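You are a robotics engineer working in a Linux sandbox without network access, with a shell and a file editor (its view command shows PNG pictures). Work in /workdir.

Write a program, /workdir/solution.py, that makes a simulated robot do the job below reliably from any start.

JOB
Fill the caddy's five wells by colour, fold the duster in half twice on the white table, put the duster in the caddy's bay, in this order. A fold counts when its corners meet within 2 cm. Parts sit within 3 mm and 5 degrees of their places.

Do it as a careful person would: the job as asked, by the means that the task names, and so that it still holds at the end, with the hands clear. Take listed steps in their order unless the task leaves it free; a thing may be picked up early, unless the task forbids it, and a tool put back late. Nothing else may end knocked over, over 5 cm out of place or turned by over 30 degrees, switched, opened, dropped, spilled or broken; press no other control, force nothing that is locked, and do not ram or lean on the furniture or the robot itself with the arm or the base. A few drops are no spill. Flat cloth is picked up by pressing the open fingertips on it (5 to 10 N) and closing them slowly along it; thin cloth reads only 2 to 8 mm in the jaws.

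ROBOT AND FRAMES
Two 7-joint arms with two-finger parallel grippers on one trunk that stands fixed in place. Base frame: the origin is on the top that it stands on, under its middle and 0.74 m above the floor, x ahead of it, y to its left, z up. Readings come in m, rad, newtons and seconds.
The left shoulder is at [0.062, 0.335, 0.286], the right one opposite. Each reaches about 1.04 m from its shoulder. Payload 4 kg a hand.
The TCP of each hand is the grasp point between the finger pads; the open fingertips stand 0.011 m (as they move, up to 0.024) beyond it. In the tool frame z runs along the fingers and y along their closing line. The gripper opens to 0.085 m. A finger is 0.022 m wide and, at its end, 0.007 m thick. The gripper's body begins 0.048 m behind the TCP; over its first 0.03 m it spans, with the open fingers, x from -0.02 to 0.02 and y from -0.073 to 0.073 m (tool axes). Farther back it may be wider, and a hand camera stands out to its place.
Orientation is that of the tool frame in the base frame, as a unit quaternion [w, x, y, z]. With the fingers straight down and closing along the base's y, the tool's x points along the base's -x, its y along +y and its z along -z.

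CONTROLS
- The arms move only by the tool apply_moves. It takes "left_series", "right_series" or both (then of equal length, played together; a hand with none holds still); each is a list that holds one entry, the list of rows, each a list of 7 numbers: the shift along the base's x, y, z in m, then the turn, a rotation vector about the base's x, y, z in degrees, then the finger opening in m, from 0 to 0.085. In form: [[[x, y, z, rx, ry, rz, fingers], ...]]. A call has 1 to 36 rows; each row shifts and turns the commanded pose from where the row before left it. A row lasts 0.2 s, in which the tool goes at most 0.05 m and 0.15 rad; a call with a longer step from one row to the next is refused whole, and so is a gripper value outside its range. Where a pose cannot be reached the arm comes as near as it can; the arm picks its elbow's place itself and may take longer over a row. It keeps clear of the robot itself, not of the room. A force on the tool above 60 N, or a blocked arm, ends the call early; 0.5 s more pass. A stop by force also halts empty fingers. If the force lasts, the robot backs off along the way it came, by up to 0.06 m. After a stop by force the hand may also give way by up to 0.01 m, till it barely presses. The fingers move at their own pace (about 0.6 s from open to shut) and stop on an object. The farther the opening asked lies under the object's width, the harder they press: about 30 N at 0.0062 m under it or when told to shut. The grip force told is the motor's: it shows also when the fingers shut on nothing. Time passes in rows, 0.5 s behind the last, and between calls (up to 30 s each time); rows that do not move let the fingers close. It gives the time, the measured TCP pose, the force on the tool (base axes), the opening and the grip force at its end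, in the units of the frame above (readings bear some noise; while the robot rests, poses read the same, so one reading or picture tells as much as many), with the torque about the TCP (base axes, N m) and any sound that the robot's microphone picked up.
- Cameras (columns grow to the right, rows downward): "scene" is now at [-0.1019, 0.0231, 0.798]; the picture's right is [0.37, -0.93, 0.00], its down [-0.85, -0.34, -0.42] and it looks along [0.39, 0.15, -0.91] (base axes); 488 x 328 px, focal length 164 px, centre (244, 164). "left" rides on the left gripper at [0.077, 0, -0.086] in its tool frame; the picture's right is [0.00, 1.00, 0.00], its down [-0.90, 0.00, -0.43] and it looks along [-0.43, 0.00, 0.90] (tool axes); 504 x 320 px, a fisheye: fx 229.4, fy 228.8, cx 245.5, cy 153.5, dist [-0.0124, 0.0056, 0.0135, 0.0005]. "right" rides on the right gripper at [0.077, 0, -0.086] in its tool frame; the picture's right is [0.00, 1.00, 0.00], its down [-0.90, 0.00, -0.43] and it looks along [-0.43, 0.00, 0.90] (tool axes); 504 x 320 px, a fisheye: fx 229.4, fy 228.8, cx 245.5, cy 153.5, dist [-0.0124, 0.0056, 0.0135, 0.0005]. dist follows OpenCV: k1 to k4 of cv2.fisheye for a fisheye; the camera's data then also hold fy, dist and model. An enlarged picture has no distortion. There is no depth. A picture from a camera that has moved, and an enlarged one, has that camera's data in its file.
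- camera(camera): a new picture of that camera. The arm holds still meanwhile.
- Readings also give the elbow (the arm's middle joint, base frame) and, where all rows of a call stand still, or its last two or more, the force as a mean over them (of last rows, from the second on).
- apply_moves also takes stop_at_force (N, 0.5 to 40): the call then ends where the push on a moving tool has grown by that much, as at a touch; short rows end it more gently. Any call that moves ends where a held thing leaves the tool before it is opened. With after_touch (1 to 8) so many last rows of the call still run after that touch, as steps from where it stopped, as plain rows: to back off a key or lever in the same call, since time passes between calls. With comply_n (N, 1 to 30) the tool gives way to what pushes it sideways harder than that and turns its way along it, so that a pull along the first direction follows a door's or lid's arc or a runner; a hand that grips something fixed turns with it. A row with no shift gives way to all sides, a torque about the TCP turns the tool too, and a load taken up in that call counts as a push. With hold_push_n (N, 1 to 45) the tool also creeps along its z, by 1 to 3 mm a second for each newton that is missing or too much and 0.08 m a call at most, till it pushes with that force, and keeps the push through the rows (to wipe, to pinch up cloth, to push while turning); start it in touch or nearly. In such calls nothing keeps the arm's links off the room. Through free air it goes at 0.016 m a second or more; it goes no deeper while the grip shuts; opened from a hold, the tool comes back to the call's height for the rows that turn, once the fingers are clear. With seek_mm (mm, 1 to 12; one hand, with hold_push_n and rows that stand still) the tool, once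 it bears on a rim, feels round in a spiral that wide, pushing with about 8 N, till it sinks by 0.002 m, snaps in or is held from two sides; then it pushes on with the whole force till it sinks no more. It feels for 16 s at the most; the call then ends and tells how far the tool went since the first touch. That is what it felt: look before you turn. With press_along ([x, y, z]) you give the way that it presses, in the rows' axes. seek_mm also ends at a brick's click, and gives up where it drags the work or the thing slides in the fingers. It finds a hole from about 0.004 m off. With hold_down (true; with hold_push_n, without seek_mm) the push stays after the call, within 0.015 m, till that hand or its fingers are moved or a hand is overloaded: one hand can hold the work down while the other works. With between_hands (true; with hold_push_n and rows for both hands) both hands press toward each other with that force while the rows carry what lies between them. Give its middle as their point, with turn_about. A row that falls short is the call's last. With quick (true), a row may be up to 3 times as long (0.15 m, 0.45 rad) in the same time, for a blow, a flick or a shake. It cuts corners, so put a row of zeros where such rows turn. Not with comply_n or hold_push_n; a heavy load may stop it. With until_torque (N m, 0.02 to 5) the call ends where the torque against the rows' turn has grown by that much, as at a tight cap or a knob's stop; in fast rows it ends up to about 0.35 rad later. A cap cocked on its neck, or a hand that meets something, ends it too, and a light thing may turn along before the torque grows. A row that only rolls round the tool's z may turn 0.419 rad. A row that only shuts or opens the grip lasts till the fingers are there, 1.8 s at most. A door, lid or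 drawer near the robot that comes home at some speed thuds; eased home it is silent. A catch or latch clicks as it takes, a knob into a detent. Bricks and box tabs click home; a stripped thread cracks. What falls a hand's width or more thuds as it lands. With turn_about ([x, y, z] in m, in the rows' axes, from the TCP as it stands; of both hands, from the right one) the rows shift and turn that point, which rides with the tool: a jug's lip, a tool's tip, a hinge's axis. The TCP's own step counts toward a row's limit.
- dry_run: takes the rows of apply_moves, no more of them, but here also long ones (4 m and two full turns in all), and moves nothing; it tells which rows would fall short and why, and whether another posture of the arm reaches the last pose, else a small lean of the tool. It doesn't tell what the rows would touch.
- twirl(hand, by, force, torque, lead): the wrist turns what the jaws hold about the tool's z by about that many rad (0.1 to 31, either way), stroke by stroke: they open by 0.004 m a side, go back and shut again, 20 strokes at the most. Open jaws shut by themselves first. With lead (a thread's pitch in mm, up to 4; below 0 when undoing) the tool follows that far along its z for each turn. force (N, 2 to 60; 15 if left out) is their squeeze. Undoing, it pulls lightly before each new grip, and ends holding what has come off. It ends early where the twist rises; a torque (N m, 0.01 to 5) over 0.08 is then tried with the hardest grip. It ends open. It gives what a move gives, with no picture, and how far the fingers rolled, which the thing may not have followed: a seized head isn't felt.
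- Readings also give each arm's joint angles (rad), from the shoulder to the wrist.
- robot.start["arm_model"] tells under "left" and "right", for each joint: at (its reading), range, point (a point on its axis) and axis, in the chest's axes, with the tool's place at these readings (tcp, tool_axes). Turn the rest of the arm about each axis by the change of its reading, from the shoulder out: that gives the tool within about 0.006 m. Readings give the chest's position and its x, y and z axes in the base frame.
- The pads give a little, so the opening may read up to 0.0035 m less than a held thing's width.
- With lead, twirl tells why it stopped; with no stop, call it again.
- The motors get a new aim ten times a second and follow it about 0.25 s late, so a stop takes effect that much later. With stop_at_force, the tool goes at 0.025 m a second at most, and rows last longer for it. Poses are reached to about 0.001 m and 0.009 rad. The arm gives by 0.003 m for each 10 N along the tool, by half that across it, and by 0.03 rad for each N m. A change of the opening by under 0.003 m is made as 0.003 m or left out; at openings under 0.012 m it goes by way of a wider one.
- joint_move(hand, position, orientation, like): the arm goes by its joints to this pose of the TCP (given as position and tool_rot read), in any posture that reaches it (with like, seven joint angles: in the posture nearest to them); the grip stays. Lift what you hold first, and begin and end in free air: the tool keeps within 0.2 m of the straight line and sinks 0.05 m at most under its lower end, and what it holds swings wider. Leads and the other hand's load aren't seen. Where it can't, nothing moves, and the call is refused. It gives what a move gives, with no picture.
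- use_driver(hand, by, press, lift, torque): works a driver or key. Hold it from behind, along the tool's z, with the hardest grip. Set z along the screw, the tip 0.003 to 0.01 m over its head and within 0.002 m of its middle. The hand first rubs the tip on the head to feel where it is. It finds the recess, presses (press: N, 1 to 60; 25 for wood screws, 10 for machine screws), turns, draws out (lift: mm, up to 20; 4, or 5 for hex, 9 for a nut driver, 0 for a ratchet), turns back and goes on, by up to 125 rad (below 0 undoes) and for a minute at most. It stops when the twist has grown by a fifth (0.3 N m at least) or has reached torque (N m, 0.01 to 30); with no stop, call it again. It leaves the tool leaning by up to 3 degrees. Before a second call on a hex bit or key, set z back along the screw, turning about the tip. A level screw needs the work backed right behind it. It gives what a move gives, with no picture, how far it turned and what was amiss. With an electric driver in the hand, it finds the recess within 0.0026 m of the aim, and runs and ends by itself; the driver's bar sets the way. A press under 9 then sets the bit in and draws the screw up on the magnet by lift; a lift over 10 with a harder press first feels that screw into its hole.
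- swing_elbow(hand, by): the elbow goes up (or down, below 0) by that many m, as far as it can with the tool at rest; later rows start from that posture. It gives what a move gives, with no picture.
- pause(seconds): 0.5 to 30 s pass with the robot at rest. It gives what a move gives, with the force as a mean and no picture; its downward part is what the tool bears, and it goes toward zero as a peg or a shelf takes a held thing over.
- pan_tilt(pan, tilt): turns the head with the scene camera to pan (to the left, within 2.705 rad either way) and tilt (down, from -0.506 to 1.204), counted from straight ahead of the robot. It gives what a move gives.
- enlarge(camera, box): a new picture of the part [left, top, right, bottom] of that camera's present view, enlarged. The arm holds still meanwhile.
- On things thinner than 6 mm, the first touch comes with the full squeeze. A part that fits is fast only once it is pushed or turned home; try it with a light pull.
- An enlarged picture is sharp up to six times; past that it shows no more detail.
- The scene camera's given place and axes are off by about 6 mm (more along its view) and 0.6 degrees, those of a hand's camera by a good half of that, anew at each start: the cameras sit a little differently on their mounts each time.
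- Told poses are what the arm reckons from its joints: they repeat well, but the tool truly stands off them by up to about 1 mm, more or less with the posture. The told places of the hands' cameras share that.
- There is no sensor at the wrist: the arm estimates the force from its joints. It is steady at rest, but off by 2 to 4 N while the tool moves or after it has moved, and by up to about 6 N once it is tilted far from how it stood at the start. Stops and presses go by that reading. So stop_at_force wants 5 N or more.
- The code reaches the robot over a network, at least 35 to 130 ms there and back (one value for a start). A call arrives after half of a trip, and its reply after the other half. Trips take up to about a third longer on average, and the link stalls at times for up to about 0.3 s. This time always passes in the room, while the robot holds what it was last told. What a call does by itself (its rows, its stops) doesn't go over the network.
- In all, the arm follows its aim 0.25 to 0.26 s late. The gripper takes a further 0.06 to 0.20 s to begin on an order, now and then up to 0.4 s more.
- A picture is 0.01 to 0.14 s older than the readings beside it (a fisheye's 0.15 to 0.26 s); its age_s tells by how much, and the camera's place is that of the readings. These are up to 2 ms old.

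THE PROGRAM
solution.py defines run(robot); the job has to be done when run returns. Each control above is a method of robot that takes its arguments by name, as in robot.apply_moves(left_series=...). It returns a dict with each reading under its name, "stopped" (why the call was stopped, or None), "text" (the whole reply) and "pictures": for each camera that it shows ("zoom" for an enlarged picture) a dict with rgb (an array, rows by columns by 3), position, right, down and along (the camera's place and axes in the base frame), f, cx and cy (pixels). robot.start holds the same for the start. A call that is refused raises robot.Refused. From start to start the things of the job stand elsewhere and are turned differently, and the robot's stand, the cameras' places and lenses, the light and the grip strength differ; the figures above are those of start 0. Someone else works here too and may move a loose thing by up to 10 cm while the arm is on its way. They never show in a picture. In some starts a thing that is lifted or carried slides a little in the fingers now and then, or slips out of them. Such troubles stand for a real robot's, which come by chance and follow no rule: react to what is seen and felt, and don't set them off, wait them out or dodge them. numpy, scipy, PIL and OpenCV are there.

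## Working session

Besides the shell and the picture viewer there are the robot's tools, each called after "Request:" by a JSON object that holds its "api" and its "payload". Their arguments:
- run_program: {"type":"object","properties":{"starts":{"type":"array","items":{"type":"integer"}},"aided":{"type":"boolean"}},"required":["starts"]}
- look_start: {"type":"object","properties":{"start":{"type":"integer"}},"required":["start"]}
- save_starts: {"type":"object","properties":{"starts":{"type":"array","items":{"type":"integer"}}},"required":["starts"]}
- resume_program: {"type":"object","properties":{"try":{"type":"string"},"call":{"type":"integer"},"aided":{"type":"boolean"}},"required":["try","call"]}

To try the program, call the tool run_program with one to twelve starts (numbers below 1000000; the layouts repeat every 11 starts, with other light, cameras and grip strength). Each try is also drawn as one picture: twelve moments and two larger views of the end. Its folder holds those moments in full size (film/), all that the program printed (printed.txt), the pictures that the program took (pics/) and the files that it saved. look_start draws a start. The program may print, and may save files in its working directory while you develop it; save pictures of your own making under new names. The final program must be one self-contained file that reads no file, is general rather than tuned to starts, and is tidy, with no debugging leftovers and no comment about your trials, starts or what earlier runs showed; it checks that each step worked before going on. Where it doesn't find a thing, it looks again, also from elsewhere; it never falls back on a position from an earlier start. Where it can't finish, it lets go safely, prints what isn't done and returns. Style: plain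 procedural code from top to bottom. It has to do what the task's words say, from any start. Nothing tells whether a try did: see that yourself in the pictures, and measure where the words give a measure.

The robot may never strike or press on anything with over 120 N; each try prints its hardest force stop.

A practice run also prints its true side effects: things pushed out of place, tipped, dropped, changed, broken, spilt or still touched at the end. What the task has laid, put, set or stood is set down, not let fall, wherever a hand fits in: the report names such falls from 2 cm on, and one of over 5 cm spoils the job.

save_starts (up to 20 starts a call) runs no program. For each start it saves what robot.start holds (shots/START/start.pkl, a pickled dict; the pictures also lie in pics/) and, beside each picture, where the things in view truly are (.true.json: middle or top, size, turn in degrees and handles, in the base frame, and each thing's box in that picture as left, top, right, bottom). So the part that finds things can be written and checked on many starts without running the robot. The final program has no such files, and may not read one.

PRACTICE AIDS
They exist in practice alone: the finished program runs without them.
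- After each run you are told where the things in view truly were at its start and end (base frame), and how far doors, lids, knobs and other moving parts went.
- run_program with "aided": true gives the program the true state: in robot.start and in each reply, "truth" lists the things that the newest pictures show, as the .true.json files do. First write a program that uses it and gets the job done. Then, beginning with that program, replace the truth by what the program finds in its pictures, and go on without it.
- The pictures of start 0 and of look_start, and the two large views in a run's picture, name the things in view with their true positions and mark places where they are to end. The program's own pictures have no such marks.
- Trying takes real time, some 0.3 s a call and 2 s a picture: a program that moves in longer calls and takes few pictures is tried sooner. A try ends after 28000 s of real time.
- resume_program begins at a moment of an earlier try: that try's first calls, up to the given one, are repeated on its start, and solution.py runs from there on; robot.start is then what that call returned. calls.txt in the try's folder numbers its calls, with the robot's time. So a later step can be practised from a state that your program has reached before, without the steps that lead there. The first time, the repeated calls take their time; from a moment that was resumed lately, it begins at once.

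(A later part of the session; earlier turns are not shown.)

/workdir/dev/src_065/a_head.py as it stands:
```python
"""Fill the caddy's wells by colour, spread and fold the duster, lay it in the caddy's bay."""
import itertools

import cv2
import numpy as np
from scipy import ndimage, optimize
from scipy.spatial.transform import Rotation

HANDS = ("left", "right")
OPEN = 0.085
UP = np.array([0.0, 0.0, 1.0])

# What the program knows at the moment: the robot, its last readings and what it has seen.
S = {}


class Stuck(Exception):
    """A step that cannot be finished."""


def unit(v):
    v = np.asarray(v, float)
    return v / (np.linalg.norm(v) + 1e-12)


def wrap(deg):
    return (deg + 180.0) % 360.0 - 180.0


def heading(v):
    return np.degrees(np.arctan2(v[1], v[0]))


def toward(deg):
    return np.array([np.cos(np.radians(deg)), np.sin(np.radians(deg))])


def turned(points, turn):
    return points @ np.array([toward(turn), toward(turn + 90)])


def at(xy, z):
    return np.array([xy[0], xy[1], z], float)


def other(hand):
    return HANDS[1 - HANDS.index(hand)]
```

```bash
cd /workdir; cat src/a_head.py src/b_arm.py
```

```text
"""Fill the caddy's wells by colour, spread and fold the duster, lay it in the caddy's bay."""
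import collections
import itertools

import cv2
import numpy as np
from scipy import ndimage, optimize
from scipy.spatial.transform import Rotation

HANDS = ("left", "right")
OPEN = 0.085
UP = np.array([0.0, 0.0, 1.0])

# What the program knows at the moment: the robot, its last readings and what it has seen.
S = {}


class Stuck(Exception):
    """A step that cannot be finished."""


def unit(v):
    v = np.asarray(v, float)
    return v / (np.linalg.norm(v) + 1e-12)


def wrap(deg):
    return (deg + 180.0) % 360.0 - 180.0


def heading(v):
    return np.degrees(np.arctan2(v[1], v[0]))


def toward(deg):
    return np.array([np.cos(np.radians(deg)), np.sin(np.radians(deg))])


def turned(points, turn):
    return points @ np.array([toward(turn), toward(turn + 90)])


def at(xy, z):
    return np.array([xy[0], xy[1], z], float)


def other(hand):
    return HANDS[1 - HANDS.index(hand)]


# ---------------------------------------------------------------- arms
# A pose is [x, y, z, yaw, lean, side, opening]: the camera's side of the tool faces the heading
# yaw, the wrist leans that way by lean and sideways by side (degrees). Yaw is not wrapped, so that
# it also tells how the wrist is wound.

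UPPER_ARM, FOREARM, WRIST_TO_TCP = 0.421, 0.314, 0.3095
CELL = 0.01
MAP_X, MAP_Y = np.arange(-0.3, 0.85, CELL), np.arange(-0.95, 0.96, CELL)
MAP = np.dstack(np.meshgrid(MAP_X, MAP_Y, indexing="ij"))
POST = [([0.01, 0, 0], [0.01, 0, 0.09], 0.05), ([0, 0, 0.1], [-0.08, 0, 0.7], 0.035)]


def make_pose(xy, z, yaw, lean=0.0, side=0.0, opening=OPEN):
    return np.array([xy[0], xy[1], z, yaw, lean, side, opening], float)


def changed(pose, shift=(0, 0, 0), z=None, opening=None):
    new = pose.copy()
    new[:len(shift)] += shift
    if z is not None:
        new[2] = z
    if opening is not None:
        new[6] = opening
    return new


def axes_of(pose):
    return Rotation.from_euler("ZYX", pose[..., 3:6], degrees=True).as_matrix() * [1.0, -1.0, -1.0]


def tipping(way, angle):
    """The turn that tips an upright tool so that its wrist leads along way."""
    return Rotation.from_rotvec(np.cross(UP, at(way, 0)) * np.radians(angle)).as_matrix()


def oriented(pose, axes):
    """The pose with the tool's axes replaced, its yaw wound as before."""
    yaw, lean, side = Rotation.from_matrix(axes * [1, -1, -1]).as_euler("ZYX", degrees=True)
    return make_pose(pose, pose[2], pose[3] + wrap(yaw - pose[3]), lean, side, pose[6])


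def wrist_of(pose):
    return pose[..., :3] - WRIST_TO_TCP * axes_of(pose)[..., 2]


def bearing(hand, pose):
    """Heading of the wrist as seen from the shoulder."""
    return heading(wrist_of(pose) - S["shoulder"][hand])


def wound(hand, pose):
    """The same pose with the yaw at which the wrist is wound least."""
    new = pose.copy()
    new[3] = bearing(hand, pose) + wrap(pose[3] - bearing(hand, pose))
    return new


def measured_axes(hand):
    w, x, y, z = S["now"][hand + "_tool_rot"]
    return Rotation.from_quat([x, y, z, w]).as_matrix()


def measured(hand):
    """The pose that the readings give, with the opening last asked."""
    pose = oriented(S["aim"][hand], measured_axes(hand))
    pose[:3] = S["now"][hand + "_position"]
    return pose


def resync(hand):
    """Takes the aim from the readings and the winding from the last joint."""
    pose = measured(hand)
    roll = np.degrees(S["now"][hand + "_joint angles"][6]) * (-1 if hand == "left" else 1)
    expected = bearing(hand, pose) + roll
    pose[3] = expected + wrap(pose[3] - expected)
    S["aim"][hand] = pose


def posture(hand, poses):
    """Elbow, wrist and the room left to the joint limits (below 0: out of reach), elbow up."""
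    poses = np.atleast_2d(poses)
    shoulder, axes, wrist = S["shoulder"][hand], axes_of(poses), wrist_of(poses)
    span = wrist - shoulder
    length, flat = np.linalg.norm(span, axis=1), np.hypot(span[:, 0], span[:, 1])
    cosine = (UPPER_ARM ** 2 + length ** 2 - FOREARM ** 2) / (2 * UPPER_ARM * length)
    rise = np.arctan2(span[:, 2], flat) + np.arccos(np.clip(cosine, -1, 1))
    out = span * [1, 1, 0] / flat[:, None]
    elbow = shoulder + UPPER_ARM * (out * np.cos(rise)[:, None] + UP * np.sin(rise)[:, None])
    forearm = (wrist - elbow) / FOREARM
    bent = np.arccos(np.clip(np.sum(forearm * axes[:, :, 2], axis=1), -1, 1))
    hinge = np.cross(forearm, axes[:, :, 2])
    outward = np.cross(axes[:, :, 2], hinge)
    roll = np.degrees(np.arctan2(np.sum(outward * axes[:, :, 1], axis=1), np.sum(outward * axes[:, :, 0], axis=1)))
    nominal = poses[:, 3] - heading(span.T)
    roll = np.radians(nominal + wrap(roll - nominal))
    room = np.min([(length - 0.255) * 5, (0.715 - length) * 5, (flat - 0.12) * 5, 1.97 - bent, bent - 0.2,
                   2.85 - np.abs(roll)], axis=0)
    return elbow, wrist, room


def tool_balls(opening):
    """Balls (x, y, z, radius in the tool frame) that cover the fingers, the gripper and its camera."""
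    finger, knuckle = opening / 2 + 0.004, 0.035 + opening * 0.25
    balls = [(0, s * finger, z, 0.011) for s in (-1, 1) for z in (0.012, -0.005)]
    balls += [(0, s * (finger + 0.008), -0.028, 0.015) for s in (-1, 1)]
    balls += [(0, s * knuckle, z, 0.02) for s in (-1, 0, 1) for z in (-0.068, -0.09)]
    balls += [(0.08, s * 0.012, -0.098, 0.024) for s in (-1, 1)] + [(0.05, 0, -0.13, 0.03)]
    balls += [(0, 0, z, 0.045) for z in (-0.12, -0.17, -0.22, -0.27, -0.31)]
    return np.array(balls)


def to_segment(points, a, b):
    a, b = np.asarray(a, float), np.asarray(b, float)
    along = np.sum((points - a) * (b - a), axis=-1) / (np.sum((b - a) ** 2, axis=-1) + 1e-12)
    return np.linalg.norm(points - a - np.clip(along, 0, 1)[..., None] * (b - a), axis=-1)


def balls_at(poses, load=0.0):
    """The tool's balls at poses; load is how far something in the jaws hangs below the TCP."""
    poses = np.atleast_2d(poses)
    balls = tool_balls(poses[:, 6].max())
    centres = poses[:, None, :3] + np.einsum("nij,kj->nki", axes_of(poses), balls[:, :3])
    radii = balls[:, 3]
    if load:
        centres = np.concatenate([centres, poses[:, None, :3] - UP * (load - 0.02)], axis=1)
        radii = np.append(radii, 0.02)
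    return centres, radii


def gap_to_robot(hand, poses, load=0.0):
    """For each pose, the arm's gap to the post, the arms' feet and its own upper arm."""
    centres, radii = balls_at(poses, load)
    elbow, wrist, _ = posture(hand, poses)
    shoulder = S["shoulder"][hand]
    parts = POST + [(s * [1, 1, 0], s, 0.052) for s in S["shoulder"].values()]
    gaps = [(to_segment(centres, a, b) - r - radii).min(1) for a, b, r in parts]
    gaps.append((to_segment(centres, shoulder, elbow[:, None]) - 0.05 - radii).min(1))
    links = np.concatenate([np.linspace(elbow, wrist, 6), np.linspace(elbow, shoulder, 6)])
    gaps += [to_segment(links, a, b).min(0) - r - 0.05 for a, b, r in POST]
    return np.min(gaps, axis=0)


def gap_between(poses):
    """The gap between the two arms, for each of the poses of both."""
    arms = []
    for hand in HANDS:
        centres, radii = balls_at(poses[hand])
        elbow, wrist, _ = posture(hand, poses[hand])
        links = np.concatenate([np.linspace(elbow, wrist, 6), np.linspace(elbow, S["shoulder"][hand], 7)])
        arms.append((np.concatenate([centres, links.transpose(1, 0, 2)], axis=1), np.append(radii, [0.05] * 13)))
    (a, a_radii), (b, b_radii) = arms
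    return (np.linalg.norm(a[:, :, None] - b[:, None], axis=3) - a_radii[:, None] - b_radii).min((1, 2))


def beside_things(poses, things, load):
    """The tool's balls, the things (x, y, radius, height) near them and the level gaps between them."""
    centres, radii = balls_at(poses, load)
    flat = centres[..., :2].reshape(-1, 2)
    things = np.vstack([things, [9, 9, 0, 0]])
    near = np.all((things[:, :2] > flat.min(0) - 0.12) & (things[:, :2] < flat.max(0) + 0.12), axis=1)
    things = things[near | (things[:, 0] == 9)]
    beside = np.hypot(centres[:, :, None, 0] - things[:, 0], centres[:, :, None, 1] - things[:, 1]) - things[:, 2]
    return centres, radii, things, np.maximum(beside, 0)


def gap_to_things(poses, things, load=0.0):
    """Least gap between the tool at poses and things."""
    centres, radii, things, beside = beside_things(poses, things, load)
    return (np.hypot(beside, np.maximum(centres[:, :, None, 2] - things[:, 3], 0)) - radii[:, None]).min()


def gap_to_table(poses):
    """Least height over the table of the gripper's body, its camera and the wrist."""
    centres, radii = balls_at(poses)
    return (centres[:, 6:, 2] - radii[6:]).min()


def lowest_clear(poses, things, load, margins):
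    """For each pose, the lowest z at which the tool passes over the things with the margin."""
    centres, radii, things, beside = beside_things(poses, things, load)
    over = (radii[None, :, None] + margins[:, None, None]) ** 2 - beside ** 2
    needed = np.where(over > 0, things[:, 3] + np.sqrt(np.maximum(over, 0)), -1).max(2)
    return (needed - centres[..., 2]).max(1) + poses[:, 2]


def fits(hand, poses, things, room=0.02, gap=0.01):
    """Whether the arm reaches all the poses without touching anything."""
    return (posture(hand, poses)[2].min() > room and gap_to_robot(hand, poses).min() > gap
            and gap_to_things(poses, things) > gap)


def line(start, end, step=0.04, turn=7.5):
    """Poses a row apart from start (left out) to end; the opening is set at once."""
    angle = np.degrees(Rotation.from_matrix(axes_of(start).T @ axes_of(end)).magnitude())
    angle = max(angle, np.abs(end - start)[3:6].max())
    count = max(1, int(np.ceil(max(np.linalg.norm((end - start)[:3]) / step, angle / turn) - 1e-6)))
    poses = np.linspace(start, end, count + 1)[1:]
    poses[:, 6] = end[6]
    return poses


def through(start, stops, step=0.04):
    stops = [start] + list(stops)
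    return np.concatenate([line(a, b, step) for a, b in zip(stops, stops[1:])])


def together(start, stops, step=0.02):
    """Poses a row apart for the hands in stops, which reach each stop at the same time."""
    paths = {hand: [] for hand in stops[0]}
    for stop in stops:
        count = max(len(line(start[hand], stop[hand], step)) for hand in paths)
        for hand in paths:
            paths[hand].append(np.linspace(changed(start[hand], opening=stop[hand][6]), stop[hand], count + 1)[1:])
        start = stop
    return {hand: np.concatenate(parts) for hand, parts in paths.items()}


def paced(poses, step, turn=0.135):
    """The way through poses (the first one left out), cut into rows of equal effort."""
    axes = axes_of(poses)
    turns = Rotation.from_matrix(axes[1:] @ axes[:-1].transpose(0, 2, 1)).magnitude()
    effort = np.maximum(np.linalg.norm(np.diff(poses[:, :3], axis=0), axis=1) / step, turns / turn)
    effort = np.concatenate([[0], np.cumsum(effort + 1e-9)])
    marks = np.linspace(0, effort[-1], int(np.ceil(effort[-1])) + 1)[1:]
    rows = np.array([np.interp(marks, effort, column) for column in poses.T]).T
    rows[:, 6] = poses[-1, 6]
    return rows


def rows_of(start, poses):
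    chain = np.vstack([start, poses])
    axes = axes_of(chain)
    turns = Rotation.from_matrix(axes[1:] @ axes[:-1].transpose(0, 2, 1)).as_rotvec(degrees=True)
    return np.hstack([np.diff(chain[:, :3], axis=0), turns, np.clip(chain[1:, 6:], 0, OPEN)]).tolist()


def series_of(paths, rows):
    return {hand + "_series": [rows_of(S["aim"][hand], poses[rows])] for hand, poses in paths.items()}


def padded(paths):
    """The paths made equally long by waiting at their ends, and that length."""
    count = max(len(poses) for poses in paths.values())
    return {hand: np.vstack([poses] + [poses[-1]] * (count - len(poses))) for hand, poses in paths.items()}, count


def in_reach(paths):
    """Asks the robot whether the hands can follow the paths from where they stand."""
    paths, count = padded(paths)
    try:
        reply = S["robot"].dry_run(**series_of(paths, np.round(np.linspace(0, count - 1, min(count, 36))).astype(int)))
    except S["robot"].Refused:
        return False
    return "fall short" not in reply["text"]


def play(paths, **options):
    """Plays the poses of one or both hands; tells whether they got to the end."""
    paths, count = padded(paths)
    for part in np.array_split(np.arange(count), -(-count // 36)):
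        S["now"] = S["robot"].apply_moves(**series_of(paths, part), **options)
        arrived = not S["now"]["stopped"]
        for hand, poses in paths.items():
            S["aim"][hand] = poses[part[-1]].copy()
            off = np.abs(measured(hand) - S["aim"][hand])
            missed = off[:3].max() > 0.008 or off[3:6].max() > 3
            if S["now"]["stopped"] or missed or "hold_push_n" in options:
                S["aim"][hand] = measured(hand)
            arrived = arrived and not missed
        if not arrived:
            return False
    return True


def move(hand, *stops, step=0.04, **options):
    return play({hand: through(S["aim"][hand], stops, step)}, **options)


def move_together(*stops, step=0.02, **options):
    return play(together(S["aim"], stops, step), **options)


def grip(hand, opening):
    return move(hand, changed(S["aim"][hand], opening=opening))


def width(hand):
    return S["now"][hand + "_width"]


def rest(seconds=0.5):
    S["now"] = S["robot"].pause(seconds=seconds)


def route(hand, start, goal, shape, things, load, least):
    """A clear way round the shoulder, as low as may be, or None; shape bends it and twists the tool."""
    shoulder = S["shoulder"][hand][:2]
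    a, b = start[:2] - shoulder, goal[:2] - shoulder
    t = np.linspace(0, 1, 31)
    bump = np.sin(np.pi * t)
    radius = np.linalg.norm(a) * (1 - t) + np.linalg.norm(b) * t + bump * (shape[0] * (1 - t) + shape[1] * t)
    poses = np.linspace(start, goal, len(t))
    poses[:, :2] = shoulder + radius[:, None] * toward(heading(a) * (1 - t) + heading(b) * t).T
    poses[:, 3] += bump * shape[2]
    poses[:, 6] = max(start[6], goal[6], width(hand))
    ease = np.minimum(1, 5 * bump)
    z = np.maximum(lowest_clear(poses, things, load, 0.003 + 0.019 * ease), least)
    z[[0, -1]] = np.maximum(z[[0, -1]], [start[2], goal[2]])
    run = np.concatenate([[0], np.cumsum(np.linalg.norm(np.diff(poses[:, :2], axis=0), axis=1))])
    for _ in range(12):
        poses[:, 2] = (ndimage.maximum_filter1d(z, 3) - np.abs(run[:, None] - run) * (1.0 if load else 0.4)).max(1)
        if poses[:, 2].max() > 0.5:
            return None
        tight = (posture(hand, poses)[2] < 0.03 * ease - 0.03) | (gap_to_robot(hand, poses, load) < 0.022 * ease - 0.01)
        if not tight[1:-1].any():
            apart = gap_between({hand: poses, other(hand): S["aim"][other(hand)]}) > 0.025 * ease - 0.01
            return np.vstack([start, poses, goal]) if apart[1:-1].all() else None
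        z = np.where(tight, poses[:, 2] + 0.025, z)
    return None


def travel(hand, goal, load=0.0, least=0.1, step=0.042, things=None):
    """Takes the hand to goal by a clear way; a load is kept low over open table. Tells if it got there."""
    start = S["aim"][hand]
    things = obstacles() if things is None else things
    far = np.linalg.norm(goal[:2] - start[:2]) > 0.1
    bends = (0.0, -0.14, -0.07, 0.07, 0.14) if load and far else (0.0,)
    ways = []
    for shapes in (itertools.product(bends, bends, (0, -50, 50) if load and far else (0,)),
                   ((b, b, twist) for b in (0.0, -0.08, 0.08, 0.16) for twist in (0, -45, 45))):
        for shape in shapes:
            poses = route(hand, start, goal, shape, things, load, least)
            if poses is not None:
                poses = paced(poses, step, 0.1 if load else 0.135)
                ways.append((len(poses) + (drop_risk(poses, load) if load else 0), poses))
        if ways and (load or min(way[1][:, 2].max() for way in ways) < max(start[2], goal[2]) + 0.08):
            break
    for _, poses in sorted(ways, key=lambda way: way[0])[:5]:
        if in_reach({hand: poses}):
            return play({hand: poses})
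    return False


def travel_together(goals, least, things):
    """Takes the hands to their goals, at the same time where their ways allow it. Tells if they got there."""
    ways = {hand: route(hand, S["aim"][hand], goal, (0, 0, 0), things, 0.0, least) for hand, goal in goals.items()}
    if len(ways) == 2 and all(poses is not None for poses in ways.values()):
        paths = padded({hand: paced(poses, 0.042) for hand, poses in ways.items()})[0]
        if gap_between(paths).min() > 0.008 and in_reach(paths):
            return play(paths)
    left_over = [hand for hand, goal in goals.items() if not travel(hand, goal, least=least, things=things)]
    return all(travel(hand, goals[hand], least=least, things=things) for hand in left_over)


def parked(hand):
    s = 1 if hand == "left" else -1
    return make_pose(S["shoulder"][hand][:2] + 0.3 * toward(60 * s), 0.38, 75 * s, -10, opening=S["aim"][hand][6])


def unwind(hand):
    """Parks the arm by its joints, elbow up and wrist unwound; tells whether that could be done."""
    goal, s = parked(hand), -1 if hand == "left" else 1
    x, y, z, w = Rotation.from_matrix(axes_of(goal)).as_quat()
    first = s * np.radians(bearing(hand, goal))
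    try:
        S["now"] = S["robot"].joint_move(hand=hand, position=goal[:3].tolist(), orientation=[w, x, y, z],
                                         like=[first, 0.2, 0, 1.5, 0, 1.4, s * np.radians(goal[3]) - first])
    except S["robot"].Refused:
        return False
    resync(hand)
    return True


def raise_elbow(hand):
    """Swings the elbow up again where it has wandered off to the side."""
    if np.linalg.norm(posture(hand, S["aim"][hand])[0][0] - S["now"][hand + "_elbow"]) > 0.06:
        trace("elbow", hand, posture(hand, S["aim"][hand])[0][0], S["now"][hand + "_elbow"])
        try:
            S["now"] = S["robot"].swing_elbow(hand=hand, by=0.3)
        except S["robot"].Refused:
            pass


def park(*hands):
    """Takes the hands up and aside, out of the head camera's view of the table's middle."""
    def away():
        return [hand for hand in hands if np.abs(S["aim"][hand] - parked(hand))[:3].max() > 0.01]

    for hand in away():
        raise_elbow(hand)
    travel_together({hand: parked(hand) for hand in away()}, 0.14, obstacles())
    for hand in away():
        now = S["aim"][hand]
        trace("hard to park", hand, now)
        move(hand, changed(now, z=max(now[2], 0.4)), changed(now, (min(0, 0.38 - now[0]), 0), z=0.41))
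        if not travel(hand, parked(hand)) and not unwind(hand):
            raise Stuck(f"the {hand} arm can't get out of the way")
```

```bash
cd /workdir; cat src/g_duster.py
```

```text
# ---------------------------------------------------------------- seeing the duster

SIDE = 0.309
FINE = 0.001
PACE = 0.002  # from one point of a stretch of hem to the next


def left_of(way):
    return np.array([-way[1], way[0]])


def duster_patch(pic, places, z):
    """Which of the places belong to the largest orange patch on the table."""
    orange = (from_above(pic, colour_map(pic, "orange"), places, z) > 0.5) & (places[..., 0] < S["edge"] + 0.01)
    labels, count = ndimage.label(orange)
    if not count:
        return orange
    return ndimage.binary_fill_holes(labels == 1 + np.argmax(np.bincount(labels[orange])[1:]))


def map_duster(pic, spots, z):
    """What the picture shows round the spots, seen from above: places, the duster's patch and its shade."""
    low, high = spots.min(0) - 0.04, spots.max(0) + 0.04
    places = np.dstack(np.meshgrid(np.arange(low[0], high[0], FINE), np.arange(low[1], high[1], FINE), indexing="ij"))
    shade = np.log(from_above(pic, pic["balanced"][..., 1], places, z, 1.0) + 0.02).astype(np.float32)
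    seen = {"pic": pic, "places": places, "patch": duster_patch(pic, places, z), "shade": shade}
    return dict(seen, corners=find_corners(seen))


def see_duster(z=0.002):
    """Maps the duster with the head's camera, or with a hand's where that can't see it."""
    for hand, place in [("scene", None)] + [(h, (0.2, y)) for y in (0, 0.3, -0.3) for h in HANDS]:
        if hand == "scene" or view(hand, at(place, 0), 0.45, 10, (0, 40, -40)):
            wide = look(hand, [[x, y, 0] for x in (-0.15, 0.65) for y in (-0.6, 0.6)] if hand == "scene" else None)
            spots = MAP[duster_patch(wide, MAP, z)]
            if len(spots) > 50:
                close = look(hand, [around(spot, 0.03, z, z) for spot in spots[::5]])
                return map_duster(close, spots, z)
    raise Stuck("the duster was not found on the table")


def nudged(image, shift):
    """The map as seen shift (in cells) further on."""
    return cv2.warpAffine(image, np.array([[1, 0, -shift[1]], [0, 1, -shift[0]]], float), image.shape[::-1],
                          borderMode=cv2.BORDER_REPLICATE)


def along_line(image, way, first, last):
    """The map's mean from first to last cells along way."""
    steps = np.arange(first, last + 1, 2)
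    return sum(nudged(image, way * step) for step in steps) / len(steps)


def read_map(seen, image, spots):
    return ndimage.map_coordinates(image, np.moveaxis((spots - seen["places"][0, 0]) / FINE, -1, 0), order=1, mode="nearest")


def free_depth(seen, tip, inward):
    """How far in from a corner's tip the cloth lies smooth."""
    depths = np.arange(0.018, 0.08, 0.002)
    spots = tip + depths[:, None, None] * inward + np.linspace(-0.006, 0.006, 5)[:, None] * left_of(inward)
    shade = read_map(seen, ndimage.gaussian_filter(seen["shade"], 1.5), spots)
    rough = np.abs(shade - np.median(shade[:4])).max(1) > 0.2
    return depths[np.argmax(rough)] if rough.any() else depths[-1]


def find_corners(seen):
    """The duster's corners that show, where two dark hems end at a right angle, the clearest first."""
    shade, patch = ndimage.gaussian_filter(seen["shade"], 0.8), seen["patch"].astype(np.float32)
    turns = np.arange(0, 360, 10)
    arms = np.zeros((2, len(turns)) + patch.shape, np.float32)
    for k, turn in enumerate(turns):
        way = toward(turn)
        across = left_of(way) * 5.5
        inner, outer = nudged(shade, across) - shade, nudged(shade, -across) - shade
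        hem = np.clip(np.minimum(np.minimum(inner, outer + 0.08), 0.95 - inner) / 0.28, 0, 1) * patch * nudged(patch, across)
        for side, sign in enumerate((1, -1)):
            beyond = along_line(hem, sign * way, -15, -7)
            arms[side, (k + side * 18) % 36] = along_line(hem, sign * way, 7, 25) - 0.5 * beyond
    scores = np.array([np.minimum(arms[0], np.roll(arms[1], -spread, axis=0)) - 0.04 * abs(spread - 9) for spread in (8, 9, 10)])
    best = scores.max((0, 1))
    corners = []
    for i, j in np.argwhere((best == ndimage.maximum_filter(best, 21)) & (best > 0.45)):
        spread, k = np.unravel_index(np.argmax(scores[:, :, i, j]), scores.shape[:2])
        inward = toward(turns[k] + 40 + 5 * spread)
        tip = seen["places"][i, j] - 0.0035 * inward
        outside = np.round([i, j] + 11 * toward(heading(inward) + np.array([-110, 110, 180])).T).astype(int)
        bare = 1 - patch[tuple(np.clip(outside, 0, np.array(patch.shape) - 1).T)].mean()
        if all(np.linalg.norm(tip - corner["tip"]) > 0.01 for corner in corners):
            corners.append({"tip": tip, "inward": inward, "clear": best[i, j], "bare": bare, "depth": free_depth(seen, tip, inward)})
    return sorted(corners, key=lambda corner: -corner["clear"])


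def outline_of(seen):
    """The points of the duster's outline, the way into the cloth at each, and which lie on the dark hem."""
    contours, _ = cv2.findContours(seen["patch"].astype(np.uint8), cv2.RETR_EXTERNAL, cv2.CHAIN_APPROX_NONE)
    outline = seen["places"][0, 0] + max(contours, key=len)[:, 0, ::-1] * FINE
    inward = toward(heading((np.roll(outline, -8, axis=0) - np.roll(outline, 8, axis=0)).T) + 90).T
    shades = [read_map(seen, seen["shade"], outline + depth * inward) for depth in (0.002, 0.01)]
    return outline, inward, ndimage.median_filter(shades[1] - shades[0], 9, mode="wrap") > 0.22


def hem_runs(seen):
    """The unbroken stretches of hem on the duster's outline, anticlockwise: points, ways along, and how far in it lies smooth."""
    outline = ndimage.gaussian_filter1d(outline_of(seen)[0], 2, axis=0, mode="wrap")
    length = np.append(0, np.cumsum(np.linalg.norm(np.diff(outline, axis=0), axis=1)))
    points = np.array([np.interp(np.arange(0, length[-1], PACE), length, column) for column in outline.T]).T
    ways = toward(heading((np.roll(points, -3, axis=0) - np.roll(points, 3, axis=0)).T)).T
    spots = points + np.arange(72)[:, None, None] * FINE * left_of(ways.T).T
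    shade = read_map(seen, ndimage.gaussian_filter(seen["shade"], 0.6), spots)
    step = (shade[5:11] - shade[1:7] - np.abs(shade[9:15] - shade[5:11])).max(0)
    crossed = np.median(np.abs(np.roll(shade, 1, axis=1) - np.roll(shade, -1, axis=1))[8:16], axis=0) > 0.14
    bent = np.sum(np.roll(ways, 7, axis=0) * np.roll(ways, -7, axis=0), axis=1) < 0.62
    good = ndimage.median_filter(step > 0.17, 11, mode="wrap") & ~crossed & ~bent
    rough = (np.abs(shade[12:] - shade[9:-3]) > 0.16) | (read_map(seen, seen["patch"] * 1.0, spots[12:]) < 0.5)
    free = (10 + np.where(rough.any(0), rough.argmax(0), len(rough))) * FINE
    order = np.roll(np.arange(len(good)), -np.argmin(good))
    labels, count = ndimage.label(good[order])
    runs = [order[labels == k + 1] for k in range(count)]
    return [{"points": points[run], "ways": ways[run], "free": free[run]} for run in runs if len(run) > 20]


def four_corners(seen, hemmed=False):
    """Where the sides of a four-sided patch meet, anticlockwise: the tip and the ways to the next and the last corner.

    With hemmed, only the hem counts as a side. A corner whose sides don't show is None.
    """
    outline, inward, hem = outline_of(seen)
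    box = cv2.boxPoints(cv2.minAreaRect((outline * 1000).astype(np.float32))).astype(float) / 1000
    box = box[np.argsort(heading((box - box.mean(0)).T))]
    corners = []
    for k, rough in enumerate(box):
        sides, lines = [box[k - 3] - rough, box[k - 1] - rough], []
        for side, across in (sides, sides[::-1]):
            along, off = (outline - rough) @ unit(side), (outline - rough) @ unit(across)
            near = (along > 0.025) & (along < 0.48 * np.linalg.norm(side)) & (off < 0.045) & (inward @ unit(across) > 0.9)
            points = outline[near & (hem | (not hemmed))]
            if len(points) > 0.14 * np.linalg.norm(side) / FINE:
                fit = cv2.fitLine((points * 1000).astype(np.float32), cv2.DIST_HUBER, 0, 0.01, 0.01).ravel().astype(float)
                lines.append((fit[:2] * np.sign(fit[:2] @ side), fit[2:] / 1000))
        if len(lines) < 2 or abs(lines[0][0] @ lines[1][0]) > 0.4:
            corners.append(None)
            continue
        tip = np.linalg.solve([left_of(way) for way, _ in lines], [left_of(way) @ point for way, point in lines])
        corners.append({"tip": tip, "ways": [way for way, _ in lines]})
    return corners


def judged(seen, tip, inward):
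    """The corner that belongs at tip, with how it lies: flat, rough, or hidden under the cloth."""
    near = [(np.linalg.norm(corner["tip"] - tip), corner["clear"], corner["inward"] @ inward) for corner in seen["corners"]]
    outline, _, hem = outline_of(seen)
    apart = np.linalg.norm(outline - tip, axis=1)
    if any(off < 0.012 and clear > 0.9 and square_on > 0.9 for off, clear, square_on in near):
        lies = "flat"
    elif (any(off < 0.09 and clear > 0.8 or off < 0.007 for off, clear, _ in near)
          or hem[apart < apart.min() + 0.012].mean() > 0.8):
        lies = "rough"
    else:
        lies = "hidden"
    return {"tip": tip, "inward": inward, "lies": lies}


def sheet_corners(seen):
    """The judged corners of a duster that lies nearly open, as far as their hems show."""
    corners = four_corners(seen, hemmed=True) if share_open(seen) > 0.85 else []
    return [judged(seen, corner["tip"], unit(sum(corner["ways"]))) for corner in corners if corner]


def edge_middles(seen):
    """For each edge of a duster that lies nearly flat, its middle and the way in from there, or None.

    The middle is measured from each corner from which the hem runs smooth, with no second layer near.
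    """
    outline, inward, hem = outline_of(seen)
    corners, middles = four_corners(seen, hemmed=True), []
    shade, steps = ndimage.gaussian_filter(seen["shade"], 2), np.arange(0.075, 0.246, 0.004)
    for k in range(4):
        marks = []
        for corner, side in ((corners[k], 0), (corners[k - 3], 1)):
            if corner is not None:
                way = corner["ways"][side]
                spots, across = corner["tip"] + steps[:, None] * way, left_of(way) * (1 - 2 * side)
                half = spots[steps < 0.19]
                if (read_map(seen, seen["patch"] * 1.0, spots + 0.02 * across).min() > 0.5
                        and np.linalg.norm(half[:, None] - outline[hem], axis=2).min(1).max() < 0.009
                        and np.ptp(read_map(seen, shade, half + 0.018 * across)) < 0.3):
                    marks.append(corner["tip"] + SIDE / 2 * way)
        if not marks or np.linalg.norm(marks[0] - marks[-1]) > 0.018:
            middles.append(None)
            continue
        near = np.argsort(np.linalg.norm(outline - np.mean(marks, axis=0), axis=1))[:30]
        middles.append({"spot": outline[near].mean(0), "inward": unit(inward[near].mean(0)), "marks": len(marks)})
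    return middles


def creases_of(seen):
    """The pairs of facing edge middles by which the duster can be folded, the surest first."""
    middles = edge_middles(seen)
    pairs = [(a, b) for a, b in zip(middles, middles[2:])
             if a and b and 0.28 < np.linalg.norm(a["spot"] - b["spot"]) < 0.32 and a["inward"] @ b["inward"] < -0.95]
    return sorted(pairs, key=lambda pair: abs(pair[0]["inward"][0]) - pair[0]["marks"] - pair[1]["marks"])


def sides_of(corners):
    return np.linalg.norm(np.roll(corners, -1, axis=0) - corners, axis=1)


def share_open(seen):
    return seen["patch"].sum() * (FINE / SIDE) ** 2


def unmoved(seen):
    """Whether the head's camera shows no cloth beside the place where the duster was seen."""
    if seen["pic"]["camera"] != "scene":
        return True
    spots = seen["places"][seen["patch"]][::400]
    places = square(spots.mean(0), 0.33, 0.002)
    pic = look("scene", [around(spot, 0.07) for spot in spots])
    now, before = (from_above(p, colour_map(p, "orange"), places, 0.002) > 0.5 for p in (pic, seen["pic"]))
    value = from_above(pic, pic["hsv"][..., 2], places, 0.002)
    now &= value > 0.5 * np.median(value[before])
    new = now & ~ndimage.binary_dilation(before, iterations=2) & (places[..., 0] < S["edge"] - 0.005)
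    new &= ndimage.binary_propagation(now & before, mask=now)
    trace("unmoved", new.sum(), now.sum())
    return new.sum() < 60


def folded_corners(seen, way):
    """The corners of the folded duster, anticlockwise, first the two of the side that faces way; None if it isn't four-sided."""
    corners = four_corners(seen)
    if None in corners:
        return None
    tips = np.array([corner["tip"] for corner in corners])
    return np.roll(tips, -np.argmax((tips + np.roll(tips, -1, axis=0)) @ way), axis=0)
```

```bash
cd /workdir; cat src/h_cloth.py
```

```text
# ---------------------------------------------------------------- pinching and laying cloth

# Ways of laying hanging cloth. stops: how far before their end the hands pass, how high, and how far
# they are tipped ahead. The cloth ends from behind to ahead of the hands and half to either side.
KITE = dict(stops=((-0.37, 0.44, 0), (-0.35, 0.4, 0), (0, 0.05, 0)), behind=0.38, ahead=0.03, half=0.07, overhang=-0.06, ease=45)
SHEET = dict(stops=((-0.325, 0.345, 0), (-0.32, 0.322, 0), (-0.26, 0.28, 0), (-0.16, 0.172, 0), (-0.06, 0.072, 0), (0, 0.046, 0)),
             behind=0.294, ahead=0.015, half=0.155, overhang=0.1, ease=30)
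FLAPPING = dict(SHEET, stops=((-0.325, 0.385, 0), (-0.322, 0.335, 0)) + SHEET["stops"][2:], ease=40)
STRIP = dict(stops=((-0.2, 0.2, 0), (-0.19, 0.175, 0), (-0.13, 0.145, 0), (-0.07, 0.1, 0), (-0.03, 0.05, 0), (0, 0.032, 0)),
             behind=0.15, ahead=0.01, half=0.155, overhang=0.05, ease=15)
PACK = dict(stops=((-0.23, 0.195, 20), (-0.22, 0.17, 20), (-0.16, 0.14, 25), (-0.1, 0.095, 35), (-0.06, 0.058, 40),
                   (-0.035, 0.041, 45), (0, 0.041, 45)), behind=0.155, ahead=0.01, half=0.08, overhang=0.05, ease=0)
EASINGS = np.array(sorted(itertools.product(range(-30, 31, 10), repeat=2), key=lambda tilt: np.hypot(*tilt)))
LEEWAY = 0.012 * toward(np.arange(0, 360, 90)).T  # how far from its planned place cloth may come to lie
TWO_LAYER_RIDGE, FOUR_LAYERS, EIGHT_LAYERS = 0.0026, 0.0035, 0.0046  # the least that the jaws read on them
TIPS = 0.0225  # how far the half-shut fingertips stand beyond the TCP


def fingertips(pose):
    return pose[..., :2] + TIPS * axes_of(pose)[..., :2, 2]


def eased(hand, pose, most):
    """The pose, tilted about the fingertips as little as the arm needs, or None; on the table the jaws stay level."""
    tilts = EASINGS[(np.hypot(*EASINGS.T) <= most) & ((EASINGS[:, 1] == 0) | (pose[2] > 0.045))]
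    poses = np.tile(pose, (len(tilts), 1))
    poses[:, 4:6] += tilts
    poses[:, :2] += fingertips(pose) - fingertips(poses)
    poses = poses[posture(hand, poses)[2] > 0.04][:12]
    good = poses[gap_to_robot(hand, poses) > 0.012] if len(poses) else poses
    return good[0] if len(good) else None


def passable(paths, things):
    """Whether the hands can follow the paths, clear of things and of each other."""
    return (all(fits(hand, poses, things, 0.0, 0.005) for hand, poses in paths.items())
            and (len(paths) < 2 or gap_between(paths).min() > 0.005))


def pinch_poses(hand, spot, closing, opening, slack=0, leans=(0,)):
    """The poses in which the hand can pinch at spot, closing along that heading or slack beside it."""
    poses, things = [], obstacles(duster=False)
    for turn, off, lean in itertools.product((90, -90), sorted({-slack, 0, slack}), leans):
        pose = make_pose(spot, 0.025, closing + turn + off, lean, opening=opening)
        pose = eased(hand, wound(hand, changed(pose, spot - fingertips(pose))), 0 if lean else 20)
        if pose is not None and fits(hand, np.array([pose, changed(pose, z=0.1)]), things, 0.0):
            poses.append(pose)
    return poses


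def pinch_choices(*pinches, slack=0, leans=(0,)):
    """All ways in which the hands can make the pinches (spot, closing, opening), one each."""
    choices = []
    for hands in itertools.permutations(HANDS, len(pinches)):
        poses = [pinch_poses(hand, *pinch, slack, leans) for hand, pinch in zip(hands, pinches)]
        choices += [dict(zip(hands, choice)) for choice in itertools.product(*poses)]
    return [grips for grips in choices if len(grips) < 2 or gap_between(grips).min() > 0.015]


def jaw_line(pose, closing):
    """The way along which the jaws close, taken in the sense of the heading closing."""
    way = toward(pose[3] + 90)
    return way * np.sign(way @ toward(closing))


def carried(grips, place, turn, way, tilt, ease):
    """The grips moved as one, their middle to place, turned and tipped; None if they can't get there."""
    middle = np.mean([pose[:3] for pose in grips.values()], axis=0)
    turning = tipping(way, tilt) @ Rotation.from_euler("z", turn, degrees=True).as_matrix()
    moved = {}
    for hand, pose in grips.items():
        new = oriented(changed(pose, (0, 0, 0, turn), opening=0.0), turning @ axes_of(pose))
        new[:3] = place + turning @ (pose[:3] - middle)
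        moved[hand] = eased(hand, new, ease)
        if moved[hand] is None:
            return None
    return moved


def spanned(grips, span):
    """The grips of both hands, moved apart until their fingertips are span from each other."""
    apart = fingertips(grips["left"]) - fingertips(grips["right"])
    shift = (unit(apart) * span - apart) / 2
    return {"left": changed(grips["left"], shift), "right": changed(grips["right"], -shift)}


def in_cloths_way():
    """What the cloth has to keep clear of on the table, as rows (x, y, radius)."""
    things = obstacles(duster=False)
    feet = [[0.01, 0, 0.055]] + [[*shoulder[:2], 0.07] for shoulder in S["shoulder"].values()]
    return np.vstack([feet, things[:, :3] + np.outer(things[:, 3] > 0.1, [0, 0, 0.03])])


def places_to_lay(lay, way):
    """Where the hands may end so that the cloth lies on the open table, and what each place costs."""
    things = in_cloths_way()[:, None]
    middles = np.array(list(itertools.product(np.arange(0.15, 0.5, 0.012), np.arange(-0.24, 0.25, 0.03))))
    ends = middles + way * (lay["behind"] - lay["ahead"]) / 2
    along, across = (things[..., :2] - ends) @ way, np.abs((things[..., :2] - ends) @ left_of(way))
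    good = np.ones(len(ends), bool)
    for behind, gap, overhang in ((lay["behind"], 0.02, -0.016), (-lay["stops"][0][0], 0.0, lay["overhang"])):
        beyond = np.maximum(np.maximum(-behind - along, along - lay["ahead"]), 0)
        good &= (np.hypot(beyond, np.maximum(across - lay["half"], 0)) - things[..., 2]).min(0) > gap
        good &= ends[:, 0] + max(way[0] * lay["ahead"], -way[0] * behind) + lay["half"] * abs(way[1]) < S["edge"] + overhang
    return ends[good], np.linalg.norm(middles[good] - [min(S["edge"] - 0.175, 0.4), 0], axis=1)


def plan_lay(choices, leads, lay, liked, suits=lambda stop, way: True):
    """Picks grips among the choices and the stops by which they lay the cloth on the table, or None.

    leads are the headings, as the cloth is held now, that may go first; liked(grips) are the best to lay along;
    suits(last stop, way) tells whether the work can go on from where the cloth would then lie.
    """
    options = []
    for direction in range(-180, 180, 15):
        ends, costs = places_to_lay(lay, toward(direction))
        for grips, lead in itertools.product(choices, leads):
            turn = wrap(direction - lead)
            winding = max(abs(pose[3] - bearing(hand, pose)) + 2 * abs(pose[4]) for hand, pose in grips.items())
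            cost = 0.0004 * abs(turn) + 0.0002 * winding + 0.002 * np.abs(wrap(direction - np.array(liked(grips)))).min()
            options += [(cost + extra, grips, turn, toward(direction), end) for end, extra in zip(ends, costs)]
    things, top, failures = obstacles(duster=False), lay["stops"][0][1], collections.Counter()
    for cost, grips, turn, way, end in sorted(options, key=lambda option: option[0]):
        if failures[id(grips), turn] > 15 or sum(failures.values()) > 1200:
            continue
        stops = []
        for back, z, tilt in lay["stops"][::-1]:
            stops.insert(0, carried(grips, at(end + back * way, z), turn, way, tilt, lay["ease"]))
            if stops[0] is None:
                break
        else:
            middle = np.mean([pose[:3] for pose in grips.values()], axis=0)
            stops.insert(0, carried(grips, at(middle, max(middle[2], min(top, 0.3))), 0, way, 0, lay["ease"]))
            if stops[0] is not None and not suits(stops[-1], way):
                continue
            if stops[0] is not None and passable(together(grips, stops, 0.05), things):
                trace("plan", cost, turn, way.round(2), end, {hand: pose[3:6] for hand, pose in grips.items()})
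                return {"grips": grips, "stops": stops, "way": way, "lead": toward(heading(way) - turn)}
        failures[id(grips), turn] += 1
    trace("no plan", len(choices), len(options))
    return None


def holding(*hands):
    return all(S["aim"][hand][6] == 0 and width(hand) > 0.0006 for hand in hands)


def touch(grips, seen):
    """Sets the fingertips on the cloth in the poses, if it still lies as seen; tells whether they stand there."""
    if not travel_together({hand: changed(pose, z=0.085) for hand, pose in grips.items()}, 0.1, obstacles(duster=False)):
        return False
    if seen and not unmoved(seen):
        return False
    move_together({hand: changed(pose, z=0.045) for hand, pose in grips.items()})
    for hand in grips:
        move(hand, changed(S["aim"][hand], z=0.005), step=0.004, stop_at_force=5)
    return True


def pinch(grips, seen, push=7, drifts=None):
    """Pinches the cloth in the poses, if it still lies as seen, while the hands drift; tells whether the jaws hold it."""
    if not touch(grips, seen):
        return False
    wide = max(pose[6] for pose in grips.values())
    openings = [wide, wide, *np.arange(wide, 0.015, -0.008), 0]
    play({hand: np.array([changed(S["aim"][hand], drifts[hand] * (1 - opening / wide) if drifts else (), opening=opening)
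                          for opening in openings]) for hand in grips}, hold_push_n=push, press_along=[0, 0, -1])
    rest()
    trace("pinched", [(hand, round(float(measured(hand)[2]), 4), width(hand)) for hand in grips])
    return holding(*grips)


def spread_fingers(shifts, opening, push):
    """Opens the pressed fingers on the cloth while the hands shift, and lifts them off."""
    shares = np.append([0] * 5, np.linspace(0, 1, 17))
    play({hand: np.array([changed(S["aim"][hand], share * shift, opening=max(S["aim"][hand][6], share * opening)) for share in shares])
          for hand, shift in shifts.items()}, hold_push_n=push, press_along=[0, 0, -1])
    move_together({hand: changed(S["aim"][hand], z=0.08) for hand in shifts})


def unpinch(outs, opening, back=0.0):
    """Sets pinches down, backing off by that much, and spreads them flat: the finger on the side of out draws away."""
    move_together({hand: changed(S["aim"][hand], -back * out, z=0.032) for hand, out in outs.items()}, step=0.005)
    spread_fingers({hand: (opening / 2 + back) * out for hand, out in outs.items()}, opening, 9)


def iron(seen, corners):
    """Smooths out what pinches have left in the corners: pressed fingers spread along each diagonal, then across it."""
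    def effort(grips):
        return sum(np.abs(pose - S["aim"][hand])[:6] @ [300, 300, 0, 1, 3, 3] for hand, pose in grips.items())

    for inset, turn, slide in ((0.066, 0, 0.036), (0.036, 90, 0.0)):
        spots = [(corner["tip"] + inset * corner["inward"], heading(corner["inward"]) + turn, 0.08) for corner in corners]
        choices = pinch_choices(*spots, slack=20)
        if not choices:
            for corner in corners if len(corners) > 1 and not turn else ():
                iron(seen, [corner])
                park(*HANDS)
            return
        grips = {hand: changed(pose, opening=0.004) for hand, pose in min(choices, key=effort).items()}
        if not touch(grips, None if turn else seen):
            return
        spread_fingers({hand: -slide * corner["inward"] for hand, corner in zip(grips, corners)}, 0.08, 10)


def slide(seen, corners, suits):
    """Slides the folded duster under pressed fingers to the nearest place whose corners suit; gives its turn, or None."""
    middle, things = corners.mean(0), in_cloths_way()

    def moved(place, turn, share=1.0):
        return middle + share * (place - middle) + turned(corners - middle, share * turn)

    def clear(tips):
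        return tips[:, 0].max() < S["edge"] - 0.015 and all(
            (to_segment(things[:, :2], a, b) - things[:, 2]).min() > 0 for a, b in zip(tips, np.roll(tips, 1, axis=0)))

    places = np.array(list(itertools.product(np.arange(0.2, 0.5, 0.02), np.arange(-0.21, 0.28, 0.03))))
    for place, turn in sorted(itertools.product(places, range(-180, 180, 15)),
                              key=lambda goal: np.linalg.norm(goal[0] - middle) + 0.001 * abs(goal[1])):
        if not (all(clear(moved(place, turn, share)) for share in (1, 0.8, 0.6))
                and all(suits(moved(place, turn) + shift) for shift in LEEWAY)):
            continue
        for hand in sorted(HANDS, key=lambda hand: abs(np.linalg.norm(S["shoulder"][hand][:2] - (place + middle) / 2) - 0.42)):
            yaw = heading((place + middle) / 2 - S["shoulder"][hand][:2])
            start, end = make_pose(middle, 0.02, yaw - turn / 2, opening=0.08), make_pose(place, 0.02, yaw + turn / 2, opening=0.08)
            if passable({hand: line(start, end)}, obstacles(duster=False)):
                trace("slide", hand, middle, place, turn)
                if not touch({hand: start}, seen):
                    return 0
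                start = S["aim"][hand]
                play({hand: np.vstack([start, line(start, changed(end, z=start[2]), 0.012, 5.5)])}, hold_push_n=5, press_along=[0, 0, -1])
                move(hand, changed(S["aim"][hand], z=0.09))
                return S["aim"][hand][3] - start[3]
    return None


def follow(plan):
    """Lifts the cloth and lays it by the plan; tells whether it is still held at the end."""
    done = move_together(*plan["stops"][:2], step=0.025)
    rest()
    done = done and holding(*plan["grips"]) and move_together(*plan["stops"][2:], step=0.018)
    rest()
    trace("laid", done, [width(hand) for hand in plan["grips"]])
    return done and holding(*plan["grips"])


def let_go(*hands, opening=0.022):
    """Opens the jaws, draws the fingers off the cloth and lifts the hands."""
    play({hand: np.array([changed(S["aim"][hand], opening=max(opening, S["aim"][hand][6]))] * 3) for hand in hands})
    off = {hand: changed(S["aim"][hand], -0.025 * axes_of(S["aim"][hand])[:, 2]) for hand in hands}
    move_together(off, {hand: changed(pose, (0, 0, 0.045)) for hand, pose in off.items()})


def kite_headings(grips):
    return [90 if "left" in grips else -90]


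def put_down():
    """Gets the duster out of the hands, laid on the table, and the arms out of the way."""
    rest()
    held = sorted((hand for hand in HANDS if holding(hand)), key=lambda hand: S["aim"][hand][0])
    for hand in HANDS:
        now = S["aim"][hand]
        if hand not in held[:1] and now[2] < 0.35:
            let_go(hand)
        elif hand not in held[:1]:
            grip(hand, 0.03)
    if held:
        hand = held[0]
        if S["aim"][hand][2] > 0.07:
            park(other(hand))
            plan = plan_lay([{hand: S["aim"][hand]}], range(0, 360, 45), KITE, kite_headings)
            if plan is None or not follow(plan):
                move(hand, changed(S["aim"][hand], z=0.06), stop_at_force=10)
        let_go(hand)
    park(*HANDS)
```

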